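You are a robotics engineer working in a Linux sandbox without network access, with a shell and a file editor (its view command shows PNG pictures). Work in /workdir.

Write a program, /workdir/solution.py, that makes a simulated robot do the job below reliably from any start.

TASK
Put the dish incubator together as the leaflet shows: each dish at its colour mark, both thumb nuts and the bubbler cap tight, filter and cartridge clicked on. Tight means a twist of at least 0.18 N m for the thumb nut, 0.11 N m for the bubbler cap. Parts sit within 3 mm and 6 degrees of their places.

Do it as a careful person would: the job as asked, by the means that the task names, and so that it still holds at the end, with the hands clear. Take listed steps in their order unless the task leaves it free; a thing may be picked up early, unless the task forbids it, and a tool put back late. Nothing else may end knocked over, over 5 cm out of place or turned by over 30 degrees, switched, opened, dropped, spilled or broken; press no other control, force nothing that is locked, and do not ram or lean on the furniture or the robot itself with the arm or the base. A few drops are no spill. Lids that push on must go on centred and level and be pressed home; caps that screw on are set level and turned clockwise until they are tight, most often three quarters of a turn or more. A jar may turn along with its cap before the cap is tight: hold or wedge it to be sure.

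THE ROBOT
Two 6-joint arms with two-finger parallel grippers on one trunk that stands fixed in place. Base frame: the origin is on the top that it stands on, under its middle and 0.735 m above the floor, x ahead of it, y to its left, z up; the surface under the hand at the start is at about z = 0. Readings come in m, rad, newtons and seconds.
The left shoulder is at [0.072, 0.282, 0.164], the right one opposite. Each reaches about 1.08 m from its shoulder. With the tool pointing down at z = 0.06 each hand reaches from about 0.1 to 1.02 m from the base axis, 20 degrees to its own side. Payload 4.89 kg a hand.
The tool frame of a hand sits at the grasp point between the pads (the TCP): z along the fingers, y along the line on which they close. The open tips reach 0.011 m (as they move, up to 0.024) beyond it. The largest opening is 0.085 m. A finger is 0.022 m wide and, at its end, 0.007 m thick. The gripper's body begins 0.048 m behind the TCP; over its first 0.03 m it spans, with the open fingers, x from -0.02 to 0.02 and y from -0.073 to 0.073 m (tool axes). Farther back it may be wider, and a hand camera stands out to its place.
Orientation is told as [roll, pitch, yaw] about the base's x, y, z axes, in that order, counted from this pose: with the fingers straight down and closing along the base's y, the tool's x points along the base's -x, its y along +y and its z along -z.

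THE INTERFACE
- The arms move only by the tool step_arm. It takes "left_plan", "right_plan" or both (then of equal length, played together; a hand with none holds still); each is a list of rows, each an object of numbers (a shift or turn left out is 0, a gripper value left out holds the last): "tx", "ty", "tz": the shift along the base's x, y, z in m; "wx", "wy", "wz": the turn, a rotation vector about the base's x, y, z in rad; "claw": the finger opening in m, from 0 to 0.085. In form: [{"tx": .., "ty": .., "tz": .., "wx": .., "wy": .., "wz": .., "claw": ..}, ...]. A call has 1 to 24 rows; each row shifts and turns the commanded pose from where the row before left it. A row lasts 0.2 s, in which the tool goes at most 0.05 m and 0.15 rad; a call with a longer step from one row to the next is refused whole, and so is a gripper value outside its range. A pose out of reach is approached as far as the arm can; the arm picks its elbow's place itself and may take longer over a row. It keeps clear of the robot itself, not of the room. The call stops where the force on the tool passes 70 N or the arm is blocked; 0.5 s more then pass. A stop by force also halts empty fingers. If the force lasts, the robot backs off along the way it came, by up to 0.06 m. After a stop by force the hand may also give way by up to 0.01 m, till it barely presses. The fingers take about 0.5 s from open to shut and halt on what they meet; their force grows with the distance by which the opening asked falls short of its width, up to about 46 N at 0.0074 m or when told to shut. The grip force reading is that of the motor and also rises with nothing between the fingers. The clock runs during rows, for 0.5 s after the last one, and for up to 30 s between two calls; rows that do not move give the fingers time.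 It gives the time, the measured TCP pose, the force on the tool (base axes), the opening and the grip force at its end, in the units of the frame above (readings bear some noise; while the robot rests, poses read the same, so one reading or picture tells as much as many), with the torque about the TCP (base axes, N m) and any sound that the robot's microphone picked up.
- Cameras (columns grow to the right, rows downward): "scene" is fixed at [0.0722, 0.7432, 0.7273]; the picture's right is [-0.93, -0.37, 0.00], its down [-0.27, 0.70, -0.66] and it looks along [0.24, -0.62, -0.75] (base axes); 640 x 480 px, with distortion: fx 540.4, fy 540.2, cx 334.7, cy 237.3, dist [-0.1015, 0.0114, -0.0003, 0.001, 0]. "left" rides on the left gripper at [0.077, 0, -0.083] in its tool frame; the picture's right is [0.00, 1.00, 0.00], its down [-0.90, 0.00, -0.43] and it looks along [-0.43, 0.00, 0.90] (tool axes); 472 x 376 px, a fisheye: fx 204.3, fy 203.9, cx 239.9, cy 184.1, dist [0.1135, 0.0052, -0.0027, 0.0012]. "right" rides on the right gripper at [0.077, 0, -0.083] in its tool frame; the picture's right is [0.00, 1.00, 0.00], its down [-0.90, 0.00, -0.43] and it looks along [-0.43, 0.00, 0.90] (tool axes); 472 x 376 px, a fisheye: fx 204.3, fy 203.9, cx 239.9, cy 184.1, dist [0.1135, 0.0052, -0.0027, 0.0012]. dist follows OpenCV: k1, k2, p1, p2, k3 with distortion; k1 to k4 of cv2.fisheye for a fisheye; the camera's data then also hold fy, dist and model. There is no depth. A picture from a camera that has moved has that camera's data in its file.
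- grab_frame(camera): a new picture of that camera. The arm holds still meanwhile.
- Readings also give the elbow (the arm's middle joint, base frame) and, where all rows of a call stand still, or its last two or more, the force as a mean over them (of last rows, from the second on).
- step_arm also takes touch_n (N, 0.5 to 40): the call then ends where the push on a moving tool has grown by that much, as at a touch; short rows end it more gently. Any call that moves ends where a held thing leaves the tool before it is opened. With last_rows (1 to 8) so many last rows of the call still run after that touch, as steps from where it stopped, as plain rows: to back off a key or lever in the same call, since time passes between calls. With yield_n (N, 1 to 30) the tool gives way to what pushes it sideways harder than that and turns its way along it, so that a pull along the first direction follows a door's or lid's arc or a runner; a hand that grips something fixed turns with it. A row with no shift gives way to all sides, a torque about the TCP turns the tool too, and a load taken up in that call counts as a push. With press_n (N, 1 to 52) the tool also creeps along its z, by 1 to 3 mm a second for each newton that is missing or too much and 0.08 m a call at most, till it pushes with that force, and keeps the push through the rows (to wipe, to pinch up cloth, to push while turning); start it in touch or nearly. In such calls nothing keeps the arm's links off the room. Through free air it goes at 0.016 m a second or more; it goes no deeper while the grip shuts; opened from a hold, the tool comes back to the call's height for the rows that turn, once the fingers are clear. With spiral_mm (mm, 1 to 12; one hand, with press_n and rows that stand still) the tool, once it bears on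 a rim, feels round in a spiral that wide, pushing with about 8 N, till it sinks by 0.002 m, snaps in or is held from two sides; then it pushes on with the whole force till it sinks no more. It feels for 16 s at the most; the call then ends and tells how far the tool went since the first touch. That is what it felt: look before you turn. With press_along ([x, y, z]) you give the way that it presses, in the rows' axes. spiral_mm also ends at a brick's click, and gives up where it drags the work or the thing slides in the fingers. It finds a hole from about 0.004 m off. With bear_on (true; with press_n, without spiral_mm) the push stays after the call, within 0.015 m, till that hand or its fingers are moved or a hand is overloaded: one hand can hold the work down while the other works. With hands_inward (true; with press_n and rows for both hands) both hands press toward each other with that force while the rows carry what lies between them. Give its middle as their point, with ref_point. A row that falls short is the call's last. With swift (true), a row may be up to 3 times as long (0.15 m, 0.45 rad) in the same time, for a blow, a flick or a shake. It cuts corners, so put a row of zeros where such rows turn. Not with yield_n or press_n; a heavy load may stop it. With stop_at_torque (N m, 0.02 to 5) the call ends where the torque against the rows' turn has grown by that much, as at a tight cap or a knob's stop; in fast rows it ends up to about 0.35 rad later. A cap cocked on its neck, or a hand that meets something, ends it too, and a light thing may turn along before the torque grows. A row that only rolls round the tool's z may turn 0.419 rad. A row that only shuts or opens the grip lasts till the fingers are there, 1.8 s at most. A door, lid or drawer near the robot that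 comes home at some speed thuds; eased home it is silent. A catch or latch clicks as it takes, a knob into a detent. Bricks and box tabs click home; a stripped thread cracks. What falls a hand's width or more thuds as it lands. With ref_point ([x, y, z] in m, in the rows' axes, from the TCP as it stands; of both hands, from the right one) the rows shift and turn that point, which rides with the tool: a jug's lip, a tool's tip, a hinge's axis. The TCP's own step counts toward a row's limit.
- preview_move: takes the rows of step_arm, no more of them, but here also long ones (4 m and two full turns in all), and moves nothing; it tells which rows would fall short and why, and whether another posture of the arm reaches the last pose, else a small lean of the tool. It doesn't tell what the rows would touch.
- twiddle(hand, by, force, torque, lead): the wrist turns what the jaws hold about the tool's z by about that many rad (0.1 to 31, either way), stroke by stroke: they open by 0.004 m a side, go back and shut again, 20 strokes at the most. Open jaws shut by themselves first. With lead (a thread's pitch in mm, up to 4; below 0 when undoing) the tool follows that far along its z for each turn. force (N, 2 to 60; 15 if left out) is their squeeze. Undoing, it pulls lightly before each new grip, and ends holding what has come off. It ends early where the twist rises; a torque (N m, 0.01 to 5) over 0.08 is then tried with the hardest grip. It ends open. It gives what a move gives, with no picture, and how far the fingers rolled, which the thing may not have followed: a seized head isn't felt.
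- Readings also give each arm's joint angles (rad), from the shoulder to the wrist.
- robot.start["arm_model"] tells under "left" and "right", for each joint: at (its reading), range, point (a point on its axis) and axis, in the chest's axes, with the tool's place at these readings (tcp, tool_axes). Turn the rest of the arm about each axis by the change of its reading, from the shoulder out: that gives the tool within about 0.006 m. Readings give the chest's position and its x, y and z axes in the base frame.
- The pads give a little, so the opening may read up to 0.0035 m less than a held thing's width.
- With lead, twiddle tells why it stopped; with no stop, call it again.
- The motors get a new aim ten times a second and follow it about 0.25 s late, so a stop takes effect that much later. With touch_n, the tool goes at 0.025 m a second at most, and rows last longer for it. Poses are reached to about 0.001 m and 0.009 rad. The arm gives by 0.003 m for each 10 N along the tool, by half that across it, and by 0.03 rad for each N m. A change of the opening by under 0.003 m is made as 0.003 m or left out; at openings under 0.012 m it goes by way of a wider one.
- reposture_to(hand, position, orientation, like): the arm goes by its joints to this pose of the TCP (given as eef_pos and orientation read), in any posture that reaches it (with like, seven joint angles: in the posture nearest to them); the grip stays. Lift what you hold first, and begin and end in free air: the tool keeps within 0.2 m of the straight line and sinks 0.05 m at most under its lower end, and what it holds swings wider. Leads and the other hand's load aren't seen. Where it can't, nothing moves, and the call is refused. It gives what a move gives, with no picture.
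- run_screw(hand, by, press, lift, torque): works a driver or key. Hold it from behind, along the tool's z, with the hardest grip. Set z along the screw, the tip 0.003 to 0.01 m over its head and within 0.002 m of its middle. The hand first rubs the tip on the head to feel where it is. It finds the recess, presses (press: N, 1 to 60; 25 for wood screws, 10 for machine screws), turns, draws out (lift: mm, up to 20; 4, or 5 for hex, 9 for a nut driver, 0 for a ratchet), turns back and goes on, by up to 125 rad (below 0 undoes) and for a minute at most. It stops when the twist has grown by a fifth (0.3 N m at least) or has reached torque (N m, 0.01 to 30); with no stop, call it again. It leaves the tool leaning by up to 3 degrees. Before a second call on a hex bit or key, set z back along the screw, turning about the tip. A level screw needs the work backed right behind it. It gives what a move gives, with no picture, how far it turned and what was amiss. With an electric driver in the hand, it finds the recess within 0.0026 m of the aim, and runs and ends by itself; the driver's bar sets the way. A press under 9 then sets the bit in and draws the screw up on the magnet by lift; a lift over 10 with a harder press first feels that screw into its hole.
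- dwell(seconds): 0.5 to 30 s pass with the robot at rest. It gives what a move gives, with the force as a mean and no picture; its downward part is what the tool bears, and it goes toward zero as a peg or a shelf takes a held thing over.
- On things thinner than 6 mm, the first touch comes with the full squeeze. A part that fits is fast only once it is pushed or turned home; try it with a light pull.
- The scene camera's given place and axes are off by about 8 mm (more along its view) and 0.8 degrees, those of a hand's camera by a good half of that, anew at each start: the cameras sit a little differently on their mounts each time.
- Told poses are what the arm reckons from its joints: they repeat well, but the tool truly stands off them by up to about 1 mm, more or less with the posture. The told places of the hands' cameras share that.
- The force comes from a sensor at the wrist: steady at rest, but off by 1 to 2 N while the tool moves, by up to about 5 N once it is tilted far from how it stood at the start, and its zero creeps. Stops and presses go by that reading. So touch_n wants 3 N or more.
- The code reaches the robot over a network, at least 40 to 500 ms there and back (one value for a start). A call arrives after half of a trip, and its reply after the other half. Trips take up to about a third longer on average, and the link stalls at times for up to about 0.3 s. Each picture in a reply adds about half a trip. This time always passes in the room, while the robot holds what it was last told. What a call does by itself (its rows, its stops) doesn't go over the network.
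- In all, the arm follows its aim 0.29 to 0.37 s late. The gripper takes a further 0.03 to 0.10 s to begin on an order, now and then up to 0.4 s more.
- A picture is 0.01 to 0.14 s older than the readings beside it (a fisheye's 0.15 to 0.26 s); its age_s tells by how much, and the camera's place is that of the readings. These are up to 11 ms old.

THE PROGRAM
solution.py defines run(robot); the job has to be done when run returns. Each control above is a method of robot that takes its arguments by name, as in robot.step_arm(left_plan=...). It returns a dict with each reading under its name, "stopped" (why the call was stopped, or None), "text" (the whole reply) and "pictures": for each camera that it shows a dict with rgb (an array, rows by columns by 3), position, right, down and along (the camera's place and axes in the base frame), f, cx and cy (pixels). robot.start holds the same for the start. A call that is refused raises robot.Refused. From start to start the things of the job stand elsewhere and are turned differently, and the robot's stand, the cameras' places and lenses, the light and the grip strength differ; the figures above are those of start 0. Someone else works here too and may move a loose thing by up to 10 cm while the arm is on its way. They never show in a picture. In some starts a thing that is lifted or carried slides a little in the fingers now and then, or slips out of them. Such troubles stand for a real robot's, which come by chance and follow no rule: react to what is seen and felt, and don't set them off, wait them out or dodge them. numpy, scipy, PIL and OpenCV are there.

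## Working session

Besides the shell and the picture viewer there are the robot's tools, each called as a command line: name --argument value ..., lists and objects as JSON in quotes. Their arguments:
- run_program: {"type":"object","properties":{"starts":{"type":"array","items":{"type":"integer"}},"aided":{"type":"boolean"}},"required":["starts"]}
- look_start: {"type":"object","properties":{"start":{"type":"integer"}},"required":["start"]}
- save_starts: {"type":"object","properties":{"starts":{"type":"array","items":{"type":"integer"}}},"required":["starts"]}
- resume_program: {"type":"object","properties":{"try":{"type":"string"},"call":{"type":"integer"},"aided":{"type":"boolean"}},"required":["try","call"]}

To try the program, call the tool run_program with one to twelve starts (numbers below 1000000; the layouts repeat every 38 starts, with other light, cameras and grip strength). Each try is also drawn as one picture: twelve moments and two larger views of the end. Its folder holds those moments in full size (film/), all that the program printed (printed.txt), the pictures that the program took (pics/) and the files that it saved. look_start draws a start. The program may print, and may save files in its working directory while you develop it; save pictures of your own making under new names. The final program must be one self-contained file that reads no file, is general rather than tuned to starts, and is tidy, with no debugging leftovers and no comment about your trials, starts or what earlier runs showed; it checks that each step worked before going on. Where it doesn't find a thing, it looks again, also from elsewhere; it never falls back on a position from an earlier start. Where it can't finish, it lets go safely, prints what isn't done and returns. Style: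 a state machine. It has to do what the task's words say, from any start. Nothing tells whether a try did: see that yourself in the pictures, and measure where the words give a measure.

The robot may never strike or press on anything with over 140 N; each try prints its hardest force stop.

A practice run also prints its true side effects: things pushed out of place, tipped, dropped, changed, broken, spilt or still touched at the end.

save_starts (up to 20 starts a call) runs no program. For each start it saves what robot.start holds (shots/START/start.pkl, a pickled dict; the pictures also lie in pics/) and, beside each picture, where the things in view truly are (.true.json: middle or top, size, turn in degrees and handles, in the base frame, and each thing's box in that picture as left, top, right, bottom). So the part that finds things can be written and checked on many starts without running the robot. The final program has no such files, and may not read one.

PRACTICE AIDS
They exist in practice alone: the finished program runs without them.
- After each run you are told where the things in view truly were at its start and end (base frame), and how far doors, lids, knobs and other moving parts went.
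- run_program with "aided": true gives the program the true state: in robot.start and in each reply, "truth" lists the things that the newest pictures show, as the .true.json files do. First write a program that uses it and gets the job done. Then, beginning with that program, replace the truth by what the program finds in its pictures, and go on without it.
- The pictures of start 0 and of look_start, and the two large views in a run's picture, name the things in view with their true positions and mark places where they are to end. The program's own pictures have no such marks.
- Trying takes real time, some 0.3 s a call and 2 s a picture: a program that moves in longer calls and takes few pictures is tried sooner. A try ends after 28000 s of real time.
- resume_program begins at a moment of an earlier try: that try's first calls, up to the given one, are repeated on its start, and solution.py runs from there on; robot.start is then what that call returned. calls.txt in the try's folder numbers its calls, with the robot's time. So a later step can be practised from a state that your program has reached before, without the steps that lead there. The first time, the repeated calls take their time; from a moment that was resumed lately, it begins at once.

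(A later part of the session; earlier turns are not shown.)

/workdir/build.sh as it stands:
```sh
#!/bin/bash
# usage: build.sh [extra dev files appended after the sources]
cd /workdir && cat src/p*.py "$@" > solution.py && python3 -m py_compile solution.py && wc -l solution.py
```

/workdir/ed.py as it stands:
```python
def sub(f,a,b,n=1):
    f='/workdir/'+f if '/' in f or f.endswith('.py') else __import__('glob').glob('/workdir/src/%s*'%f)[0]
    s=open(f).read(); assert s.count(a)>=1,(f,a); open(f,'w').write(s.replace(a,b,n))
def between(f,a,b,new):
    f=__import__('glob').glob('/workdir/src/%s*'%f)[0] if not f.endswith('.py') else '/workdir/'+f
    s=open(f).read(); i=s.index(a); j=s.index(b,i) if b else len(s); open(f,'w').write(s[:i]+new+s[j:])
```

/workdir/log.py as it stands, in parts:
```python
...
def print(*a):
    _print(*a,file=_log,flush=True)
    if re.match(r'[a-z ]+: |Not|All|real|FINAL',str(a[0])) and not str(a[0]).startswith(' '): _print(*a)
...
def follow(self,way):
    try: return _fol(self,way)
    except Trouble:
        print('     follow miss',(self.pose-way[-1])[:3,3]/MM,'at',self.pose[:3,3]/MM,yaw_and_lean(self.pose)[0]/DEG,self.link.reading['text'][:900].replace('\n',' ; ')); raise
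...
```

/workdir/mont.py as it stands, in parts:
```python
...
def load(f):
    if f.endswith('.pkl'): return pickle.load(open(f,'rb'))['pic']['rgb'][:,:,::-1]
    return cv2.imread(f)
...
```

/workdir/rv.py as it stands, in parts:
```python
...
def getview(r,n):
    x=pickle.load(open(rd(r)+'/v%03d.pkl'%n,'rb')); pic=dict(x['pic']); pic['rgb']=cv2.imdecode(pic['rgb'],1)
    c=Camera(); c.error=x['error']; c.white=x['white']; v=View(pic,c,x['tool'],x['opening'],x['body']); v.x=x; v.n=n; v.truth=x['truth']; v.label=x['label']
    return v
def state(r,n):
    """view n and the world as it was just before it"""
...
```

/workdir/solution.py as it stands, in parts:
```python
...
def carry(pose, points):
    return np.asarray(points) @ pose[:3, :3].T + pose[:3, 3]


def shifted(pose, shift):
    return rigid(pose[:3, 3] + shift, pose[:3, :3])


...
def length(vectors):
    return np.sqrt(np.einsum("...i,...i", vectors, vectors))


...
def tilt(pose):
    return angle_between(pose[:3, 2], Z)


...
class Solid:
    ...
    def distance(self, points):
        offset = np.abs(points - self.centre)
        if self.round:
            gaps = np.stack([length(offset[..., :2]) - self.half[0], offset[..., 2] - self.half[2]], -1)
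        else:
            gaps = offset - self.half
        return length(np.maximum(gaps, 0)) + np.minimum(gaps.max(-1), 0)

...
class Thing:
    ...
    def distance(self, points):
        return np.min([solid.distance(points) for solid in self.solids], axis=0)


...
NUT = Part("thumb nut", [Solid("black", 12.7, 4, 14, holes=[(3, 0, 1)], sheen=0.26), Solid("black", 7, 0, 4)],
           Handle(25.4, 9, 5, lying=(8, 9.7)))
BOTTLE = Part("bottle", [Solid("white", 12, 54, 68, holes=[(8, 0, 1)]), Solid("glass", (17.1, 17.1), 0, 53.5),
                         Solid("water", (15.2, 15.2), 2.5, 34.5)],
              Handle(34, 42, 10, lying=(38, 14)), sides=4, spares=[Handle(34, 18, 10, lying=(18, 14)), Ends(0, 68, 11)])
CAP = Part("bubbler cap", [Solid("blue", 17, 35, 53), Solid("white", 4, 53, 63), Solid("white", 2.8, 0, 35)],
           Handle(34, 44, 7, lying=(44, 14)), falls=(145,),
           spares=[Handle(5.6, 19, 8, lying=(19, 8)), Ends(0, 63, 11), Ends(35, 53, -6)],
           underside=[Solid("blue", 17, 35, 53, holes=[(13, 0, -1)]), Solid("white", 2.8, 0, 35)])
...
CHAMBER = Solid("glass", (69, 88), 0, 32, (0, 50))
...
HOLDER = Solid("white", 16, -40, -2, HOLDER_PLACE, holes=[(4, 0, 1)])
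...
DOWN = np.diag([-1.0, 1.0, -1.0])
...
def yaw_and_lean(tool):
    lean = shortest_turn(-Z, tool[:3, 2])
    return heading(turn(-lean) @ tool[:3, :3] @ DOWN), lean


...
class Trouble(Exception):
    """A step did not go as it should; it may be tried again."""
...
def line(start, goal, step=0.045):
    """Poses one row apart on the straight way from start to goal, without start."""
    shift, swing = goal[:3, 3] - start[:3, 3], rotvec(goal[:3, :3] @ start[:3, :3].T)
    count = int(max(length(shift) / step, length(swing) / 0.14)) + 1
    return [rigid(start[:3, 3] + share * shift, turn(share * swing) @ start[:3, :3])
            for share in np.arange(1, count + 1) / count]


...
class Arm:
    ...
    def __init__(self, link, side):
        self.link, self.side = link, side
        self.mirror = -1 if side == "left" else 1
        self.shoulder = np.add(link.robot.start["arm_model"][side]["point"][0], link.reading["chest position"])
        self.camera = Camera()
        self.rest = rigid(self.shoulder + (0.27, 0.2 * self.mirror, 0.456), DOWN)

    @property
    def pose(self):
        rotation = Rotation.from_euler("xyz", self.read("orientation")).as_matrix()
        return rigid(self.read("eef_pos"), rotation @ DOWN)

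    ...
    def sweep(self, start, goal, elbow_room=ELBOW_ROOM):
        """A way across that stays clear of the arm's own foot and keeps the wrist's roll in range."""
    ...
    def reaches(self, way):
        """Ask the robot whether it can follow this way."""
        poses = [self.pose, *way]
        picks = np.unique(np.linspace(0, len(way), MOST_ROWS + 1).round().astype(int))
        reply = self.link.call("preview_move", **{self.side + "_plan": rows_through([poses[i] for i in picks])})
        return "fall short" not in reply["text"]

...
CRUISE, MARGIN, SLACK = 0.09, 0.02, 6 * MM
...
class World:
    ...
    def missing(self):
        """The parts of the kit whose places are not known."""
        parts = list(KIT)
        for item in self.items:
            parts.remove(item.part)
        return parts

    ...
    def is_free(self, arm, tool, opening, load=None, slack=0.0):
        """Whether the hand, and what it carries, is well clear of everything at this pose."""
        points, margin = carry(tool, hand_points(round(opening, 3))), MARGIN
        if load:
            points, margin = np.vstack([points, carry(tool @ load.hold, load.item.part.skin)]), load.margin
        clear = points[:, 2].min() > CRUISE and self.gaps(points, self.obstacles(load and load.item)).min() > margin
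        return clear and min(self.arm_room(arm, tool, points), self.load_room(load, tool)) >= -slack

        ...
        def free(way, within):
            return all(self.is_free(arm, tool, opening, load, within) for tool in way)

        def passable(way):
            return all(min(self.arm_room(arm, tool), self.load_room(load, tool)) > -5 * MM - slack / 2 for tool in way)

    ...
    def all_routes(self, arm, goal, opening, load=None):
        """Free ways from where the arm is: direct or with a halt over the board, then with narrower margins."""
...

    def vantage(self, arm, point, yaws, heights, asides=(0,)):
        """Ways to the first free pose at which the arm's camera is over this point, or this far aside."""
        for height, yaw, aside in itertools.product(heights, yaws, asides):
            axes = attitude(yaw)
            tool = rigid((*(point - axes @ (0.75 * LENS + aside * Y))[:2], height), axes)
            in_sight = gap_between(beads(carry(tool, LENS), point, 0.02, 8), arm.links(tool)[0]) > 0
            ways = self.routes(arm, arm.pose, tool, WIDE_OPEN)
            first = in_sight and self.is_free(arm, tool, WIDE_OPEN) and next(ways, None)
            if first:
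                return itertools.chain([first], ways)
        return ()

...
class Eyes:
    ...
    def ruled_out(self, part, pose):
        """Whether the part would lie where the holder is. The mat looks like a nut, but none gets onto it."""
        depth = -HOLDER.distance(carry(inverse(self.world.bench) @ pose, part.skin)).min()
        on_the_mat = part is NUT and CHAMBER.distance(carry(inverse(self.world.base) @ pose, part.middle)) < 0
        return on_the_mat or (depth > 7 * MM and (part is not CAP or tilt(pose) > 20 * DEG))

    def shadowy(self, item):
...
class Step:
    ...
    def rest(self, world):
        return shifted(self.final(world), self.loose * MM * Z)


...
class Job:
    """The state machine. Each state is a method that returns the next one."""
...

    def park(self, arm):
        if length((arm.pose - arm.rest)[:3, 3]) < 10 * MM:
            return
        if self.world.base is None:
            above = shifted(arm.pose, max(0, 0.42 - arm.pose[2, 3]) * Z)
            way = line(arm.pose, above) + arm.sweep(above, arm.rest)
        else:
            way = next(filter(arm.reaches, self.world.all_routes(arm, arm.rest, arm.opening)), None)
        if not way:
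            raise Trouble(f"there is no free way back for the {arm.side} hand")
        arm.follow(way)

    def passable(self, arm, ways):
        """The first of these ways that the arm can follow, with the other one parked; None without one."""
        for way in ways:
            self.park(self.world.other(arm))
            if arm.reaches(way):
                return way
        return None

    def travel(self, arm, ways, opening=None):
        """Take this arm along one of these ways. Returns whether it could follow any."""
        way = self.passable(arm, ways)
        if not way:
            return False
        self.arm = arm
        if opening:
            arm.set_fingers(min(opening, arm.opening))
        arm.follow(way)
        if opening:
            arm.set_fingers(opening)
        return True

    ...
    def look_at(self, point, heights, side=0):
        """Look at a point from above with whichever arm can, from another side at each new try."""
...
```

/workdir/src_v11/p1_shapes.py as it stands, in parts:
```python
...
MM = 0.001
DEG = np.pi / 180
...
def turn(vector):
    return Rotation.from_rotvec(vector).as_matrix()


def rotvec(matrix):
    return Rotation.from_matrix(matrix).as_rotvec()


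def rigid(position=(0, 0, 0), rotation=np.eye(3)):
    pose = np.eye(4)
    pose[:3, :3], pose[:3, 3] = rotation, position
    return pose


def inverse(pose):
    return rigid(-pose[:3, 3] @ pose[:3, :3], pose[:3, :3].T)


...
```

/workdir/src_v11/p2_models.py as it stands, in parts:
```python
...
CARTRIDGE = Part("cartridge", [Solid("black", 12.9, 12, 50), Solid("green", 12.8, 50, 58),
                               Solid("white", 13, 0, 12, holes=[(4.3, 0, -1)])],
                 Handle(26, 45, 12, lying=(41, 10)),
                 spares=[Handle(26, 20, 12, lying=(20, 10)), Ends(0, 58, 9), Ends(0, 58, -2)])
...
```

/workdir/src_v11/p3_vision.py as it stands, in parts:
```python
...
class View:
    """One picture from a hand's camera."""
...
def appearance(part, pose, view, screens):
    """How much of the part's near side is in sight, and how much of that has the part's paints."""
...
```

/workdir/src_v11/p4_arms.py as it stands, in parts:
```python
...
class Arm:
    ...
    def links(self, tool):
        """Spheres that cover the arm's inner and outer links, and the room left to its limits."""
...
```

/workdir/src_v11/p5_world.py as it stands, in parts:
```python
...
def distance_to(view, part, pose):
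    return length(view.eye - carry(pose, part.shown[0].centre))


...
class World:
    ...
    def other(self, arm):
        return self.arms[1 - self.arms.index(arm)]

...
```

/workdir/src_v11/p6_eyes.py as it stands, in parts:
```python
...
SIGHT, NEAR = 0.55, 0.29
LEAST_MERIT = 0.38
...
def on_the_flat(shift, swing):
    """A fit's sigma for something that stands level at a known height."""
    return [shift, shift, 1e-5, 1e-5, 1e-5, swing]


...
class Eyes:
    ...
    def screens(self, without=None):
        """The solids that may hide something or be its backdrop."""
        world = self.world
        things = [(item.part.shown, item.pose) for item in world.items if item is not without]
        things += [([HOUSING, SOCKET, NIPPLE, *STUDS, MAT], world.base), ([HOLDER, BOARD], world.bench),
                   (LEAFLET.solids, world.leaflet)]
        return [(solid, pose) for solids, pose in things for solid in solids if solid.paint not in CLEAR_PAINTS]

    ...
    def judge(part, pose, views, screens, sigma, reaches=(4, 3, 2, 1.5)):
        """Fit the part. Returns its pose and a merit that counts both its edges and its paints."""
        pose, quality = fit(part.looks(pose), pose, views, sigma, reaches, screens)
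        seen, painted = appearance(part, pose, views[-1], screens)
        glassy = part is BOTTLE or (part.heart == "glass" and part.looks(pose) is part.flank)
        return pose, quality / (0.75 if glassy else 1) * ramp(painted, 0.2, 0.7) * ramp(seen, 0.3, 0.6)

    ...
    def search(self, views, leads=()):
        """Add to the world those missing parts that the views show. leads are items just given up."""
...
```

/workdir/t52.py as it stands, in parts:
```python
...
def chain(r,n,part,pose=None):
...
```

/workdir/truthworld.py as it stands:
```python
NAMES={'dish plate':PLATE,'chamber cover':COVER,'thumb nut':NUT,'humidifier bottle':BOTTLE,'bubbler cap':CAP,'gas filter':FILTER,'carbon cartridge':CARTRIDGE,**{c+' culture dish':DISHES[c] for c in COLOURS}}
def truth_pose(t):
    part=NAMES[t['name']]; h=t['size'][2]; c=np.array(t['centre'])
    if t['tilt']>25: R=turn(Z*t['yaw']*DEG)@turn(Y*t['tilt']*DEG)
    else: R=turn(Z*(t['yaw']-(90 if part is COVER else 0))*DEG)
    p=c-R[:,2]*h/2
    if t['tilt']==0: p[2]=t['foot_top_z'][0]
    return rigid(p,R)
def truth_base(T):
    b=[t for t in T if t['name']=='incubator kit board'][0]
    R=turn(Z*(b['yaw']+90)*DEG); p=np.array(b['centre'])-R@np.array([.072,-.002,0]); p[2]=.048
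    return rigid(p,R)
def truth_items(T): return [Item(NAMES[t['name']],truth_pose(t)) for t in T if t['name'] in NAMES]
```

```bash
cd /workdir && ./build.sh && head -12 dev.py && cat > t254.py <<'EOF'
import sys; sys.argv=sys.argv[:1]
from rv import *
import json,os
from PIL import Image
from multiprocessing import Pool
cams={}
for n in range(11):
    v=getview('053',n); cams[v.x['side']]=v.camera
fs=sorted(glob.glob('/workdir/runs/052_start254/pics/*.json'),key=lambda f:int(os.path.basename(f).split('_')[0]))
fs=[f for f in fs if 'scene' not in f and 0<int(os.path.basename(f).split('_')[0])<=446]
def one(f):
    _,w,e=state('053',10); side='left' if 'left' in f else 'right'; arm=w.arms[side=='right']
    p=json.load(open(f)); p['rgb']=np.array(Image.open(f[:-4]+'png').convert('RGB'))
    ref=getview('053',10); mount=inverse(ref.tool)@ref.told
    told=rigid(p['position'],turn(rotvec(np.array([p['right'],p['down'],p['along']]).T))); tool=told@inverse(mount)
    o=w.other(arm); v=View(p,cams[side],tool,0.085,np.vstack([arm.links(tool)[0],*o.links(o.rest)[:2]]))
    c=[i for i in w.items if i.part is CARTRIDGE][0]
    sc=e.screens(c); seen,painted=appearance(CARTRIDGE,c.pose,v,sc); m=e.judge(CARTRIDGE,c.pose,[v],sc,on_the_flat(5*MM,10*DEG))[1]
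    w.items.remove(c); log=[]; idf=e.identify
    def ident(*a):
        r=idf(*a)
        if r[1]>0.25: log.append((tuple((r[0][:3,3]/MM).round().astype(int).tolist()),round(float(r[1]),2)))
        return r
    e.identify=ident; e.search([v])
    return os.path.basename(f),'d %.2f seen %.2f paint %.2f m %.2f'%(distance_to(v,CARTRIDGE,c.pose),seen,painted,m),log
with Pool(4) as P:
    for r in P.map(one,fs): print(*r)
print(LEAST_MERIT,NEAR,SIGHT)
EOF
timeout 550 python3 t254.py
```

```text
2265 solution.py
import pickle,glob,json,os,time
for _f in sorted(glob.glob('/workdir/src/p*.py')): exec(compile(open(_f).read(),_f,'exec'))
from viz import overlay,sheet
class FakeLink:
    def __init__(s,start):
        s.robot=s; s.start=start; s.reading=dict(start)
def fake(n=0): return FakeLink(pickle.load(open(f'/workdir/shots/{n}/start.pkl','rb')))
004_left.json d 0.86 seen 1.00 paint 0.48 m 0.28 []
005_right.json d 0.70 seen 1.00 paint 0.51 m 0.28 []
009_left.json d 0.61 seen 1.00 paint 0.60 m 0.41 []
012_left.json d 0.41 seen 0.00 paint 0.00 m 0.00 [((497, -111, 13), 0.27)]
016_left.json d 0.43 seen 0.08 paint 0.41 m 0.00 [((497, -115, 13), 0.33)]
019_left.json d 0.43 seen 0.22 paint 0.64 m 0.00 [((484, -185, 13), 0.28), ((498, -114, 13), 0.33)]
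026_right.json d 0.39 seen 1.00 paint 0.66 m 0.51 [((379, -266, 21), 0.51), ((381, -266, 21), 0.45), ((379, -266, 21), 0.51)]
030_right.json d 0.44 seen 0.52 paint 0.56 m 0.30 [((493, -192, 13), 0.26)]
033_right.json d 0.42 seen 0.20 paint 0.15 m 0.00 [((496, -194, 13), 0.27)]
037_right.json d 0.40 seen 0.00 paint 0.00 m 0.00 []
044_left.json d 0.60 seen 0.56 paint 0.62 m 0.20 []
054_right.json d 0.51 seen 0.00 paint 0.00 m 0.00 []
061_right.json d 0.47 seen 0.46 paint 0.47 m 0.10 []
069_right.json d 0.48 seen 0.76 paint 0.44 m 0.07 []
075_left.json d 0.70 seen 0.00 paint 0.00 m 0.00 []
085_right.json d 0.62 seen 0.00 paint 0.00 m 0.00 []
092_right.json d 0.40 seen 0.51 paint 0.46 m 0.06 []
099_right.json d 0.42 seen 0.87 paint 0.45 m 0.43 []
103_right.json d 0.29 seen 0.25 paint 0.60 m 0.00 [((503, -120, 13), 0.32)]
110_right.json d 0.27 seen 0.81 paint 0.77 m 0.29 [((386, -265, 21), 0.29)]
117_right.json d 0.37 seen 0.00 paint 0.00 m 0.00 []
124_right.json d 0.39 seen 0.00 paint 0.00 m 0.00 [((52, 21, 13), 0.26)]
129_right.json d 0.26 seen 1.00 paint 0.66 m 0.56 [((380, -267, 21), 0.57)]
135_right.json d 0.28 seen 1.00 paint 0.62 m 0.47 []
142_right.json d 0.34 seen 0.00 paint 0.00 m 0.00 [((497, -198, 13), 0.27), ((506, -121, 13), 0.37)]
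149_right.json d 0.36 seen 0.04 paint 0.28 m 0.00 []
154_right.json d 0.27 seen 0.89 paint 0.74 m 0.45 [((224, -293, 8), 0.47), ((379, -265, 21), 0.46)]
164_left.json d 0.28 seen 0.77 paint 0.76 m 0.45 []
170_left.json d 0.45 seen 0.00 paint 0.00 m 0.00 []
177_left.json d 0.47 seen 0.00 paint 0.00 m 0.00 [((493, -112, 13), 0.35), ((503, -172, 13), 0.34)]
183_right.json d 0.29 seen 0.99 paint 0.67 m 0.52 [((382, -267, 21), 0.47)]
189_right.json d 0.25 seen 0.90 paint 0.73 m 0.20 [((-75, 3, 13), 0.38)]
196_right.json d 0.45 seen 0.00 paint 0.00 m 0.00 []
202_right.json d 0.46 seen 0.59 paint 0.05 m -0.00 []
209_left.json d 0.66 seen 0.00 paint 0.00 m 0.00 []
214_left.json d 0.45 seen 0.00 paint 0.00 m 0.00 [((498, -111, 13), 0.3)]
217_left.json d 0.66 seen 0.00 paint 0.00 m 0.00 []
223_left.json d 0.59 seen 0.00 paint 0.00 m 0.00 []
231_left.json d 0.49 seen 0.30 paint 0.00 m -0.00 []
239_left.json d 0.50 seen 0.73 paint 0.15 m -0.00 []
245_right.json d 0.33 seen 0.70 paint 0.74 m 0.53 [((497, -205, 13), 0.3)]
255_left.json d 0.23 seen 0.00 paint 0.00 m 0.00 []
261_left.json d 0.47 seen 0.24 paint 0.73 m 0.02 []
271_left.json d 0.48 seen 0.00 paint 0.00 m 0.00 []
295_right.json d 0.24 seen 0.89 paint 0.80 m 0.59 [((377, -264, 21), 0.6), ((377, -264, 21), 0.6)]
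302_right.json d 0.23 seen 0.33 paint 0.73 m -0.01 []
308_right.json d 0.45 seen 0.52 paint 0.45 m 0.28 []
316_right.json d 0.46 seen 0.86 paint 0.48 m 0.48 [((383, -273, 21), 0.5), ((499, -185, 13), 0.26)]
339_right.json d 0.34 seen 0.00 paint 0.00 m 0.00 []
345_right.json d 0.34 seen 0.98 paint 0.46 m 0.33 [((379, -272, 21), 0.43)]
351_right.json d 0.35 seen 1.00 paint 0.51 m 0.50 [((268, 107, 61), 0.27), ((380, -269, 21), 0.48), ((268, 108, 61), 0.25)]
359_right.json d 0.36 seen 1.00 paint 0.50 m 0.30 [((268, 107, 61), 0.3), ((380, -270, 21), 0.54), ((268, 107, 61), 0.29)]
363_right.json d 0.22 seen 0.97 paint 0.79 m 0.64 [((376, -263, 21), 0.63), ((376, -263, 21), 0.63)]
369_right.json d 0.18 seen 0.93 paint 0.81 m 0.52 [((376, -262, 21), 0.56), ((376, -262, 21), 0.56), ((376, -262, 21), 0.55), ((376, -262, 21), 0.56)]
383_right.json d 0.24 seen 0.99 paint 0.72 m 0.53 [((379, -266, 21), 0.53)]
391_left.json d 0.16 seen 0.66 paint 0.84 m 0.35 []
397_left.json d 0.34 seen 0.00 paint 0.00 m 0.00 []
408_left.json d 0.40 seen 1.00 paint 0.60 m 0.49 [((376, -262, 21), 0.5), ((376, -262, 21), 0.49)]
426_right.json d 0.22 seen 1.00 paint 0.68 m 0.55 [((378, -266, 21), 0.55), ((378, -266, 21), 0.55)]
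432_right.json d 0.18 seen 0.96 paint 0.76 m 0.57 [((380, -265, 21), 0.56)]
438_right.json d 0.33 seen 1.00 paint 0.62 m 0.55 [((383, -272, 21), 0.35)]
446_right.json d 0.35 seen 1.00 paint 0.62 m 0.53 [((381, -268, 21), 0.47), ((381, -267, 21), 0.52)]
0.38 0.29 0.55
```

```bash
cd /workdir && python3 - <<'EOF'
from ed import *
sub('p6','''        """Whether the part would lie where the holder is. The mat looks like a nut, but none gets onto it."""
        depth = -HOLDER.distance(carry(inverse(self.world.bench) @ pose, part.skin)).min()
        on_the_mat = part is NUT and CHAMBER.distance(carry(inverse(self.world.base) @ pose, part.middle)) < 0
        return on_the_mat or (depth > 7 * MM and (part is not CAP or tilt(pose) > 20 * DEG))
''','''        """Whether the part would lie in the holder, behind the mast, or on the mat, which only looks like a nut."""
        depth = -HOLDER.distance(carry(inverse(self.world.bench) @ pose, part.skin)).min()
        in_the_holder = depth > 7 * MM and (part is not CAP or tilt(pose) > 20 * DEG)
        behind_the_mast = carry(pose, part.middle)[0] < -20 * MM
        on_the_mat = part is NUT and CHAMBER.distance(carry(inverse(self.world.base) @ pose, part.middle)) < 0
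        return in_the_holder or behind_the_mast or on_the_mat
''')
sub('p4','''        self.rest = rigid(self.shoulder + (0.27, 0.2 * self.mirror, 0.456), DOWN)
''','''        self.rest = rigid(self.shoulder + (0.27, 0.2 * self.mirror, 0.456), DOWN)
        self.trail = []  # the ways that it has travelled, the newest last
''')
sub('p5','''    def vantage(self, arm''','''    def way_back(self, arm):
        """The newest way of the arm's trail in reverse, if the arm is still at its end and it is still free."""
        way = arm.trail.pop()[::-1] if arm.trail else None
        if way and np.allclose(way[0], arm.pose, atol=0.02):
            if all(self.is_free(arm, tool, arm.opening, slack=2 * SLACK) for tool in way):
                yield way

    def vantage(self, arm''')
between('p7','    def park(self, arm):','    def passable(self','''    def park(self, arm):
        """Take the arm to its rest. Where no route leads there, it first goes back the way that it came."""
        world = self.world
        while length((arm.pose - arm.rest)[:3, 3]) >= 10 * MM:
            if world.base is None:
                above = shifted(arm.pose, max(0, 0.42 - arm.pose[2, 3]) * Z)
                way = line(arm.pose, above) + arm.sweep(above, arm.rest)
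            else:
                ways = itertools.chain(world.all_routes(arm, arm.rest, arm.opening), world.way_back(arm))
                way = next(filter(arm.reaches, ways), None)
            if not way:
                raise Trouble(f"there is no free way back for the {arm.side} hand")
            arm.follow(way)

''')
sub('p7','''        self.arm = arm
        if opening:
''','''        self.arm = arm
        arm.trail.append([arm.pose, *way])
        if opening:
''')
EOF
./build.sh && diff solution_v11.py solution.py; awk 'length>120' solution.py
cat > probe254.py <<'EOF'

def _choose(j):
    w=j.world
    print('missing: ',[p.name for p in w.missing()])
    for it in w.items:
        if it.part is BOTTLE: print('bottle: ',it.key/MM)
    j.step=j.steps[-1]; j.arm=j.arms[0]
    for hs in ((0.14,0.17,0.2),(0.22,0.28,0.34),(0.22,0.28,0.34)):
        v=j.look_at(np.array([-.087,.04,.013]),hs); a=j.arm
        print('pose: ',a.side,a.pose[:3,3]/MM,yaw_and_lean(a.pose)[0]/DEG)
    for k,way in enumerate(itertools.islice(w.all_routes(a,a.rest,a.opening),2)):
        ok=a.reaches(way); t=j.link.reading['text']
        print('way: ',k,ok,re.sub(r'\s+',' ',t)[:300])
    j.park(a)
    print('parked: ',a.pose[:3,3]/MM, len(a.trail))
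    return None
Job.choose=_choose
def verdict(): pass
EOF
./build.sh log.py probe254.py; sed -i 's/^fs=\[f for f in fs if .*/fs=[f for f in fs if int(os.path.basename(f).split("_")[0]) in (26,129,189,426)]/' t254.py; python3 t254.py
```

```text
2278 solution.py
767a768
>         self.trail = []  # the ways that it has travelled, the newest last
1120a1122,1128
>     def way_back(self, arm):
>         """The newest way of the arm's trail in reverse, if the arm is still at its end and it is still free."""
>         way = arm.trail.pop()[::-1] if arm.trail else None
>         if way and np.allclose(way[0], arm.pose, atol=0.02):
>             if all(self.is_free(arm, tool, arm.opening, slack=2 * SLACK) for tool in way):
>                 yield way
> 
1548c1556
<         """Whether the part would lie where the holder is. The mat looks like a nut, but none gets onto it."""
---
>         """Whether the part would lie in the holder, behind the mast, or on the mat, which only looks like a nut."""
1549a1558,1559
>         in_the_holder = depth > 7 * MM and (part is not CAP or tilt(pose) > 20 * DEG)
>         behind_the_mast = carry(pose, part.middle)[0] < -20 * MM
1551c1561
<         return on_the_mat or (depth > 7 * MM and (part is not CAP or tilt(pose) > 20 * DEG))
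---
>         return in_the_holder or behind_the_mast or on_the_mat
1827,1836c1837,1848
<         if length((arm.pose - arm.rest)[:3, 3]) < 10 * MM:
<             return
<         if self.world.base is None:
<             above = shifted(arm.pose, max(0, 0.42 - arm.pose[2, 3]) * Z)
<             way = line(arm.pose, above) + arm.sweep(above, arm.rest)
<         else:
<             way = next(filter(arm.reaches, self.world.all_routes(arm, arm.rest, arm.opening)), None)
<         if not way:
<             raise Trouble(f"there is no free way back for the {arm.side} hand")
<         arm.follow(way)
---
>         """Take the arm to its rest. Where no route leads there, it first goes back the way that it came."""
>         world = self.world
>         while length((arm.pose - arm.rest)[:3, 3]) >= 10 * MM:
>             if world.base is None:
>                 above = shifted(arm.pose, max(0, 0.42 - arm.pose[2, 3]) * Z)
>                 way = line(arm.pose, above) + arm.sweep(above, arm.rest)
>             else:
>                 ways = itertools.chain(world.all_routes(arm, arm.rest, arm.opening), world.way_back(arm))
>                 way = next(filter(arm.reaches, ways), None)
>             if not way:
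>                 raise Trouble(f"there is no free way back for the {arm.side} hand")
>             arm.follow(way)
1851a1864
>         arm.trail.append([arm.pose, *way])
2405 solution.py
026_right.json d 0.39 seen 1.00 paint 0.66 m 0.51 [((379, -266, 21), 0.51), ((381, -266, 21), 0.45), ((379, -266, 21), 0.51)]
129_right.json d 0.26 seen 1.00 paint 0.66 m 0.56 [((380, -267, 21), 0.57)]
189_right.json d 0.25 seen 0.90 paint 0.73 m 0.20 []
426_right.json d 0.22 seen 1.00 paint 0.68 m 0.55 [((378, -266, 21), 0.55), ((378, -266, 21), 0.55)]
0.38 0.29 0.55
```

run_program --starts '[254]' --aided true

```text
start 254: the program ran to its end; ended at 137 s after 189 calls; force stops 0; side effects: none; picture: runs/054_start254/film.png
truly, at the start (base frame, m): dish plate middle [0.224, 0.242, 0.015], turned -6.0 degrees; dish plate middle [0.275, 0.372, 0.015], turned -178.0 degrees; blue culture dish middle [0.213, -0.226, 0.015], turned -95.0 degrees; red culture dish middle [0.288, -0.183, 0.015], turned -96.0 degrees; green culture dish middle [0.231, -0.29, 0.015], turned -3.0 degrees; yellow culture dish middle [0.223, -0.176, 0.015], turned -96.0 degrees; chamber cover middle [0.47, 0.338, 0.037], turned -108.0 degrees; humidifier bottle middle [0.392, -0.005, 0.042], turned -174.0 degrees; thumb nut middle [0.182, -0.347, 0.015], turned -62.0 degrees; thumb nut middle [0.3, -0.338, 0.015], turned -63.0 degrees; bubbler cap middle [0.387, -0.374, 0.025], turned 143.0 degrees; gas filter middle [0.358, -0.228, 0.024], turned -109.0 degrees; carbon cartridge middle [0.392, -0.289, 0.021], turned -72.0 degrees; incubator leaflet middle [0.616, -0.029, 0.133], turned -96.0 degrees; incubator kit board middle [0.348, 0.001, 0.023], turned -96.0 degrees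; incubator base middle [0.277, 0.009, 0.055], turned -96.0 degrees
truly, at the end (base frame, m): dish plate middle [0.224, 0.242, 0.015], turned -6.0 degrees; dish plate middle [0.275, 0.372, 0.015], turned -178.0 degrees; blue culture dish middle [0.213, -0.226, 0.015], turned -95.0 degrees; red culture dish middle [0.288, -0.183, 0.015], turned -96.0 degrees; green culture dish middle [0.231, -0.29, 0.015], turned -3.0 degrees; yellow culture dish middle [0.223, -0.176, 0.015], turned -96.0 degrees; chamber cover middle [0.47, 0.338, 0.037], turned -108.0 degrees; humidifier bottle middle [0.392, -0.005, 0.042], turned -174.0 degrees; thumb nut middle [0.182, -0.347, 0.015], turned -62.0 degrees; thumb nut middle [0.3, -0.338, 0.015], turned -63.0 degrees; bubbler cap middle [0.387, -0.374, 0.025], turned 143.0 degrees; gas filter middle [0.358, -0.228, 0.024], turned -109.0 degrees; carbon cartridge middle [0.392, -0.289, 0.021], turned -72.0 degrees
missing:  []
bottle:  [390.9  -4.2  69. ]
pose:  left [-144.8   32.   139.5] -171.60074505004613
pose:  left [-143.7   32.1  219.6] -172.1165216572993
pose:  left [-144.9   32.   220.6] -172.1165216572993
way:  0 False left hand would fall short: row 1, 2, 3, 4, 5, 6, 7, 8, 9, 10, 11, 12, 13, 14, 15, 16, 17, 18, 19, 20, 21, 22, 23, 24 (row 1: the arm would meet the robot's body; short by 0.025 m and 0.0 rad; another posture of the arm reaches the last pose)
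way:  1 False left hand would fall short: row 1, 2, 3, 4, 5, 6, 7, 8, 9, 10, 11, 12, 13, 14, 15, 16, 17, 18, 19, 20, 21, 22, 23, 24 (row 1: the arm would meet the robot's body; short by 0.049 m and 0.0 rad; another posture of the arm reaches the last pose)
parked:  [328.9 219.5 620.5] 5
real 561 s, calls 189, pictures 13
```

```bash
cd /workdir && ./build.sh && cp -r src src_v12 && cp solution.py solution_v12.py && python3 -c "import solution" && grep -n -i -E "truth|open\(|pickle|debug|\.save|imwrite|TODO" solution.py; tail -4 solution.py
```

```text
2278 solution.py


def run(robot):
    Job(robot).run()
```

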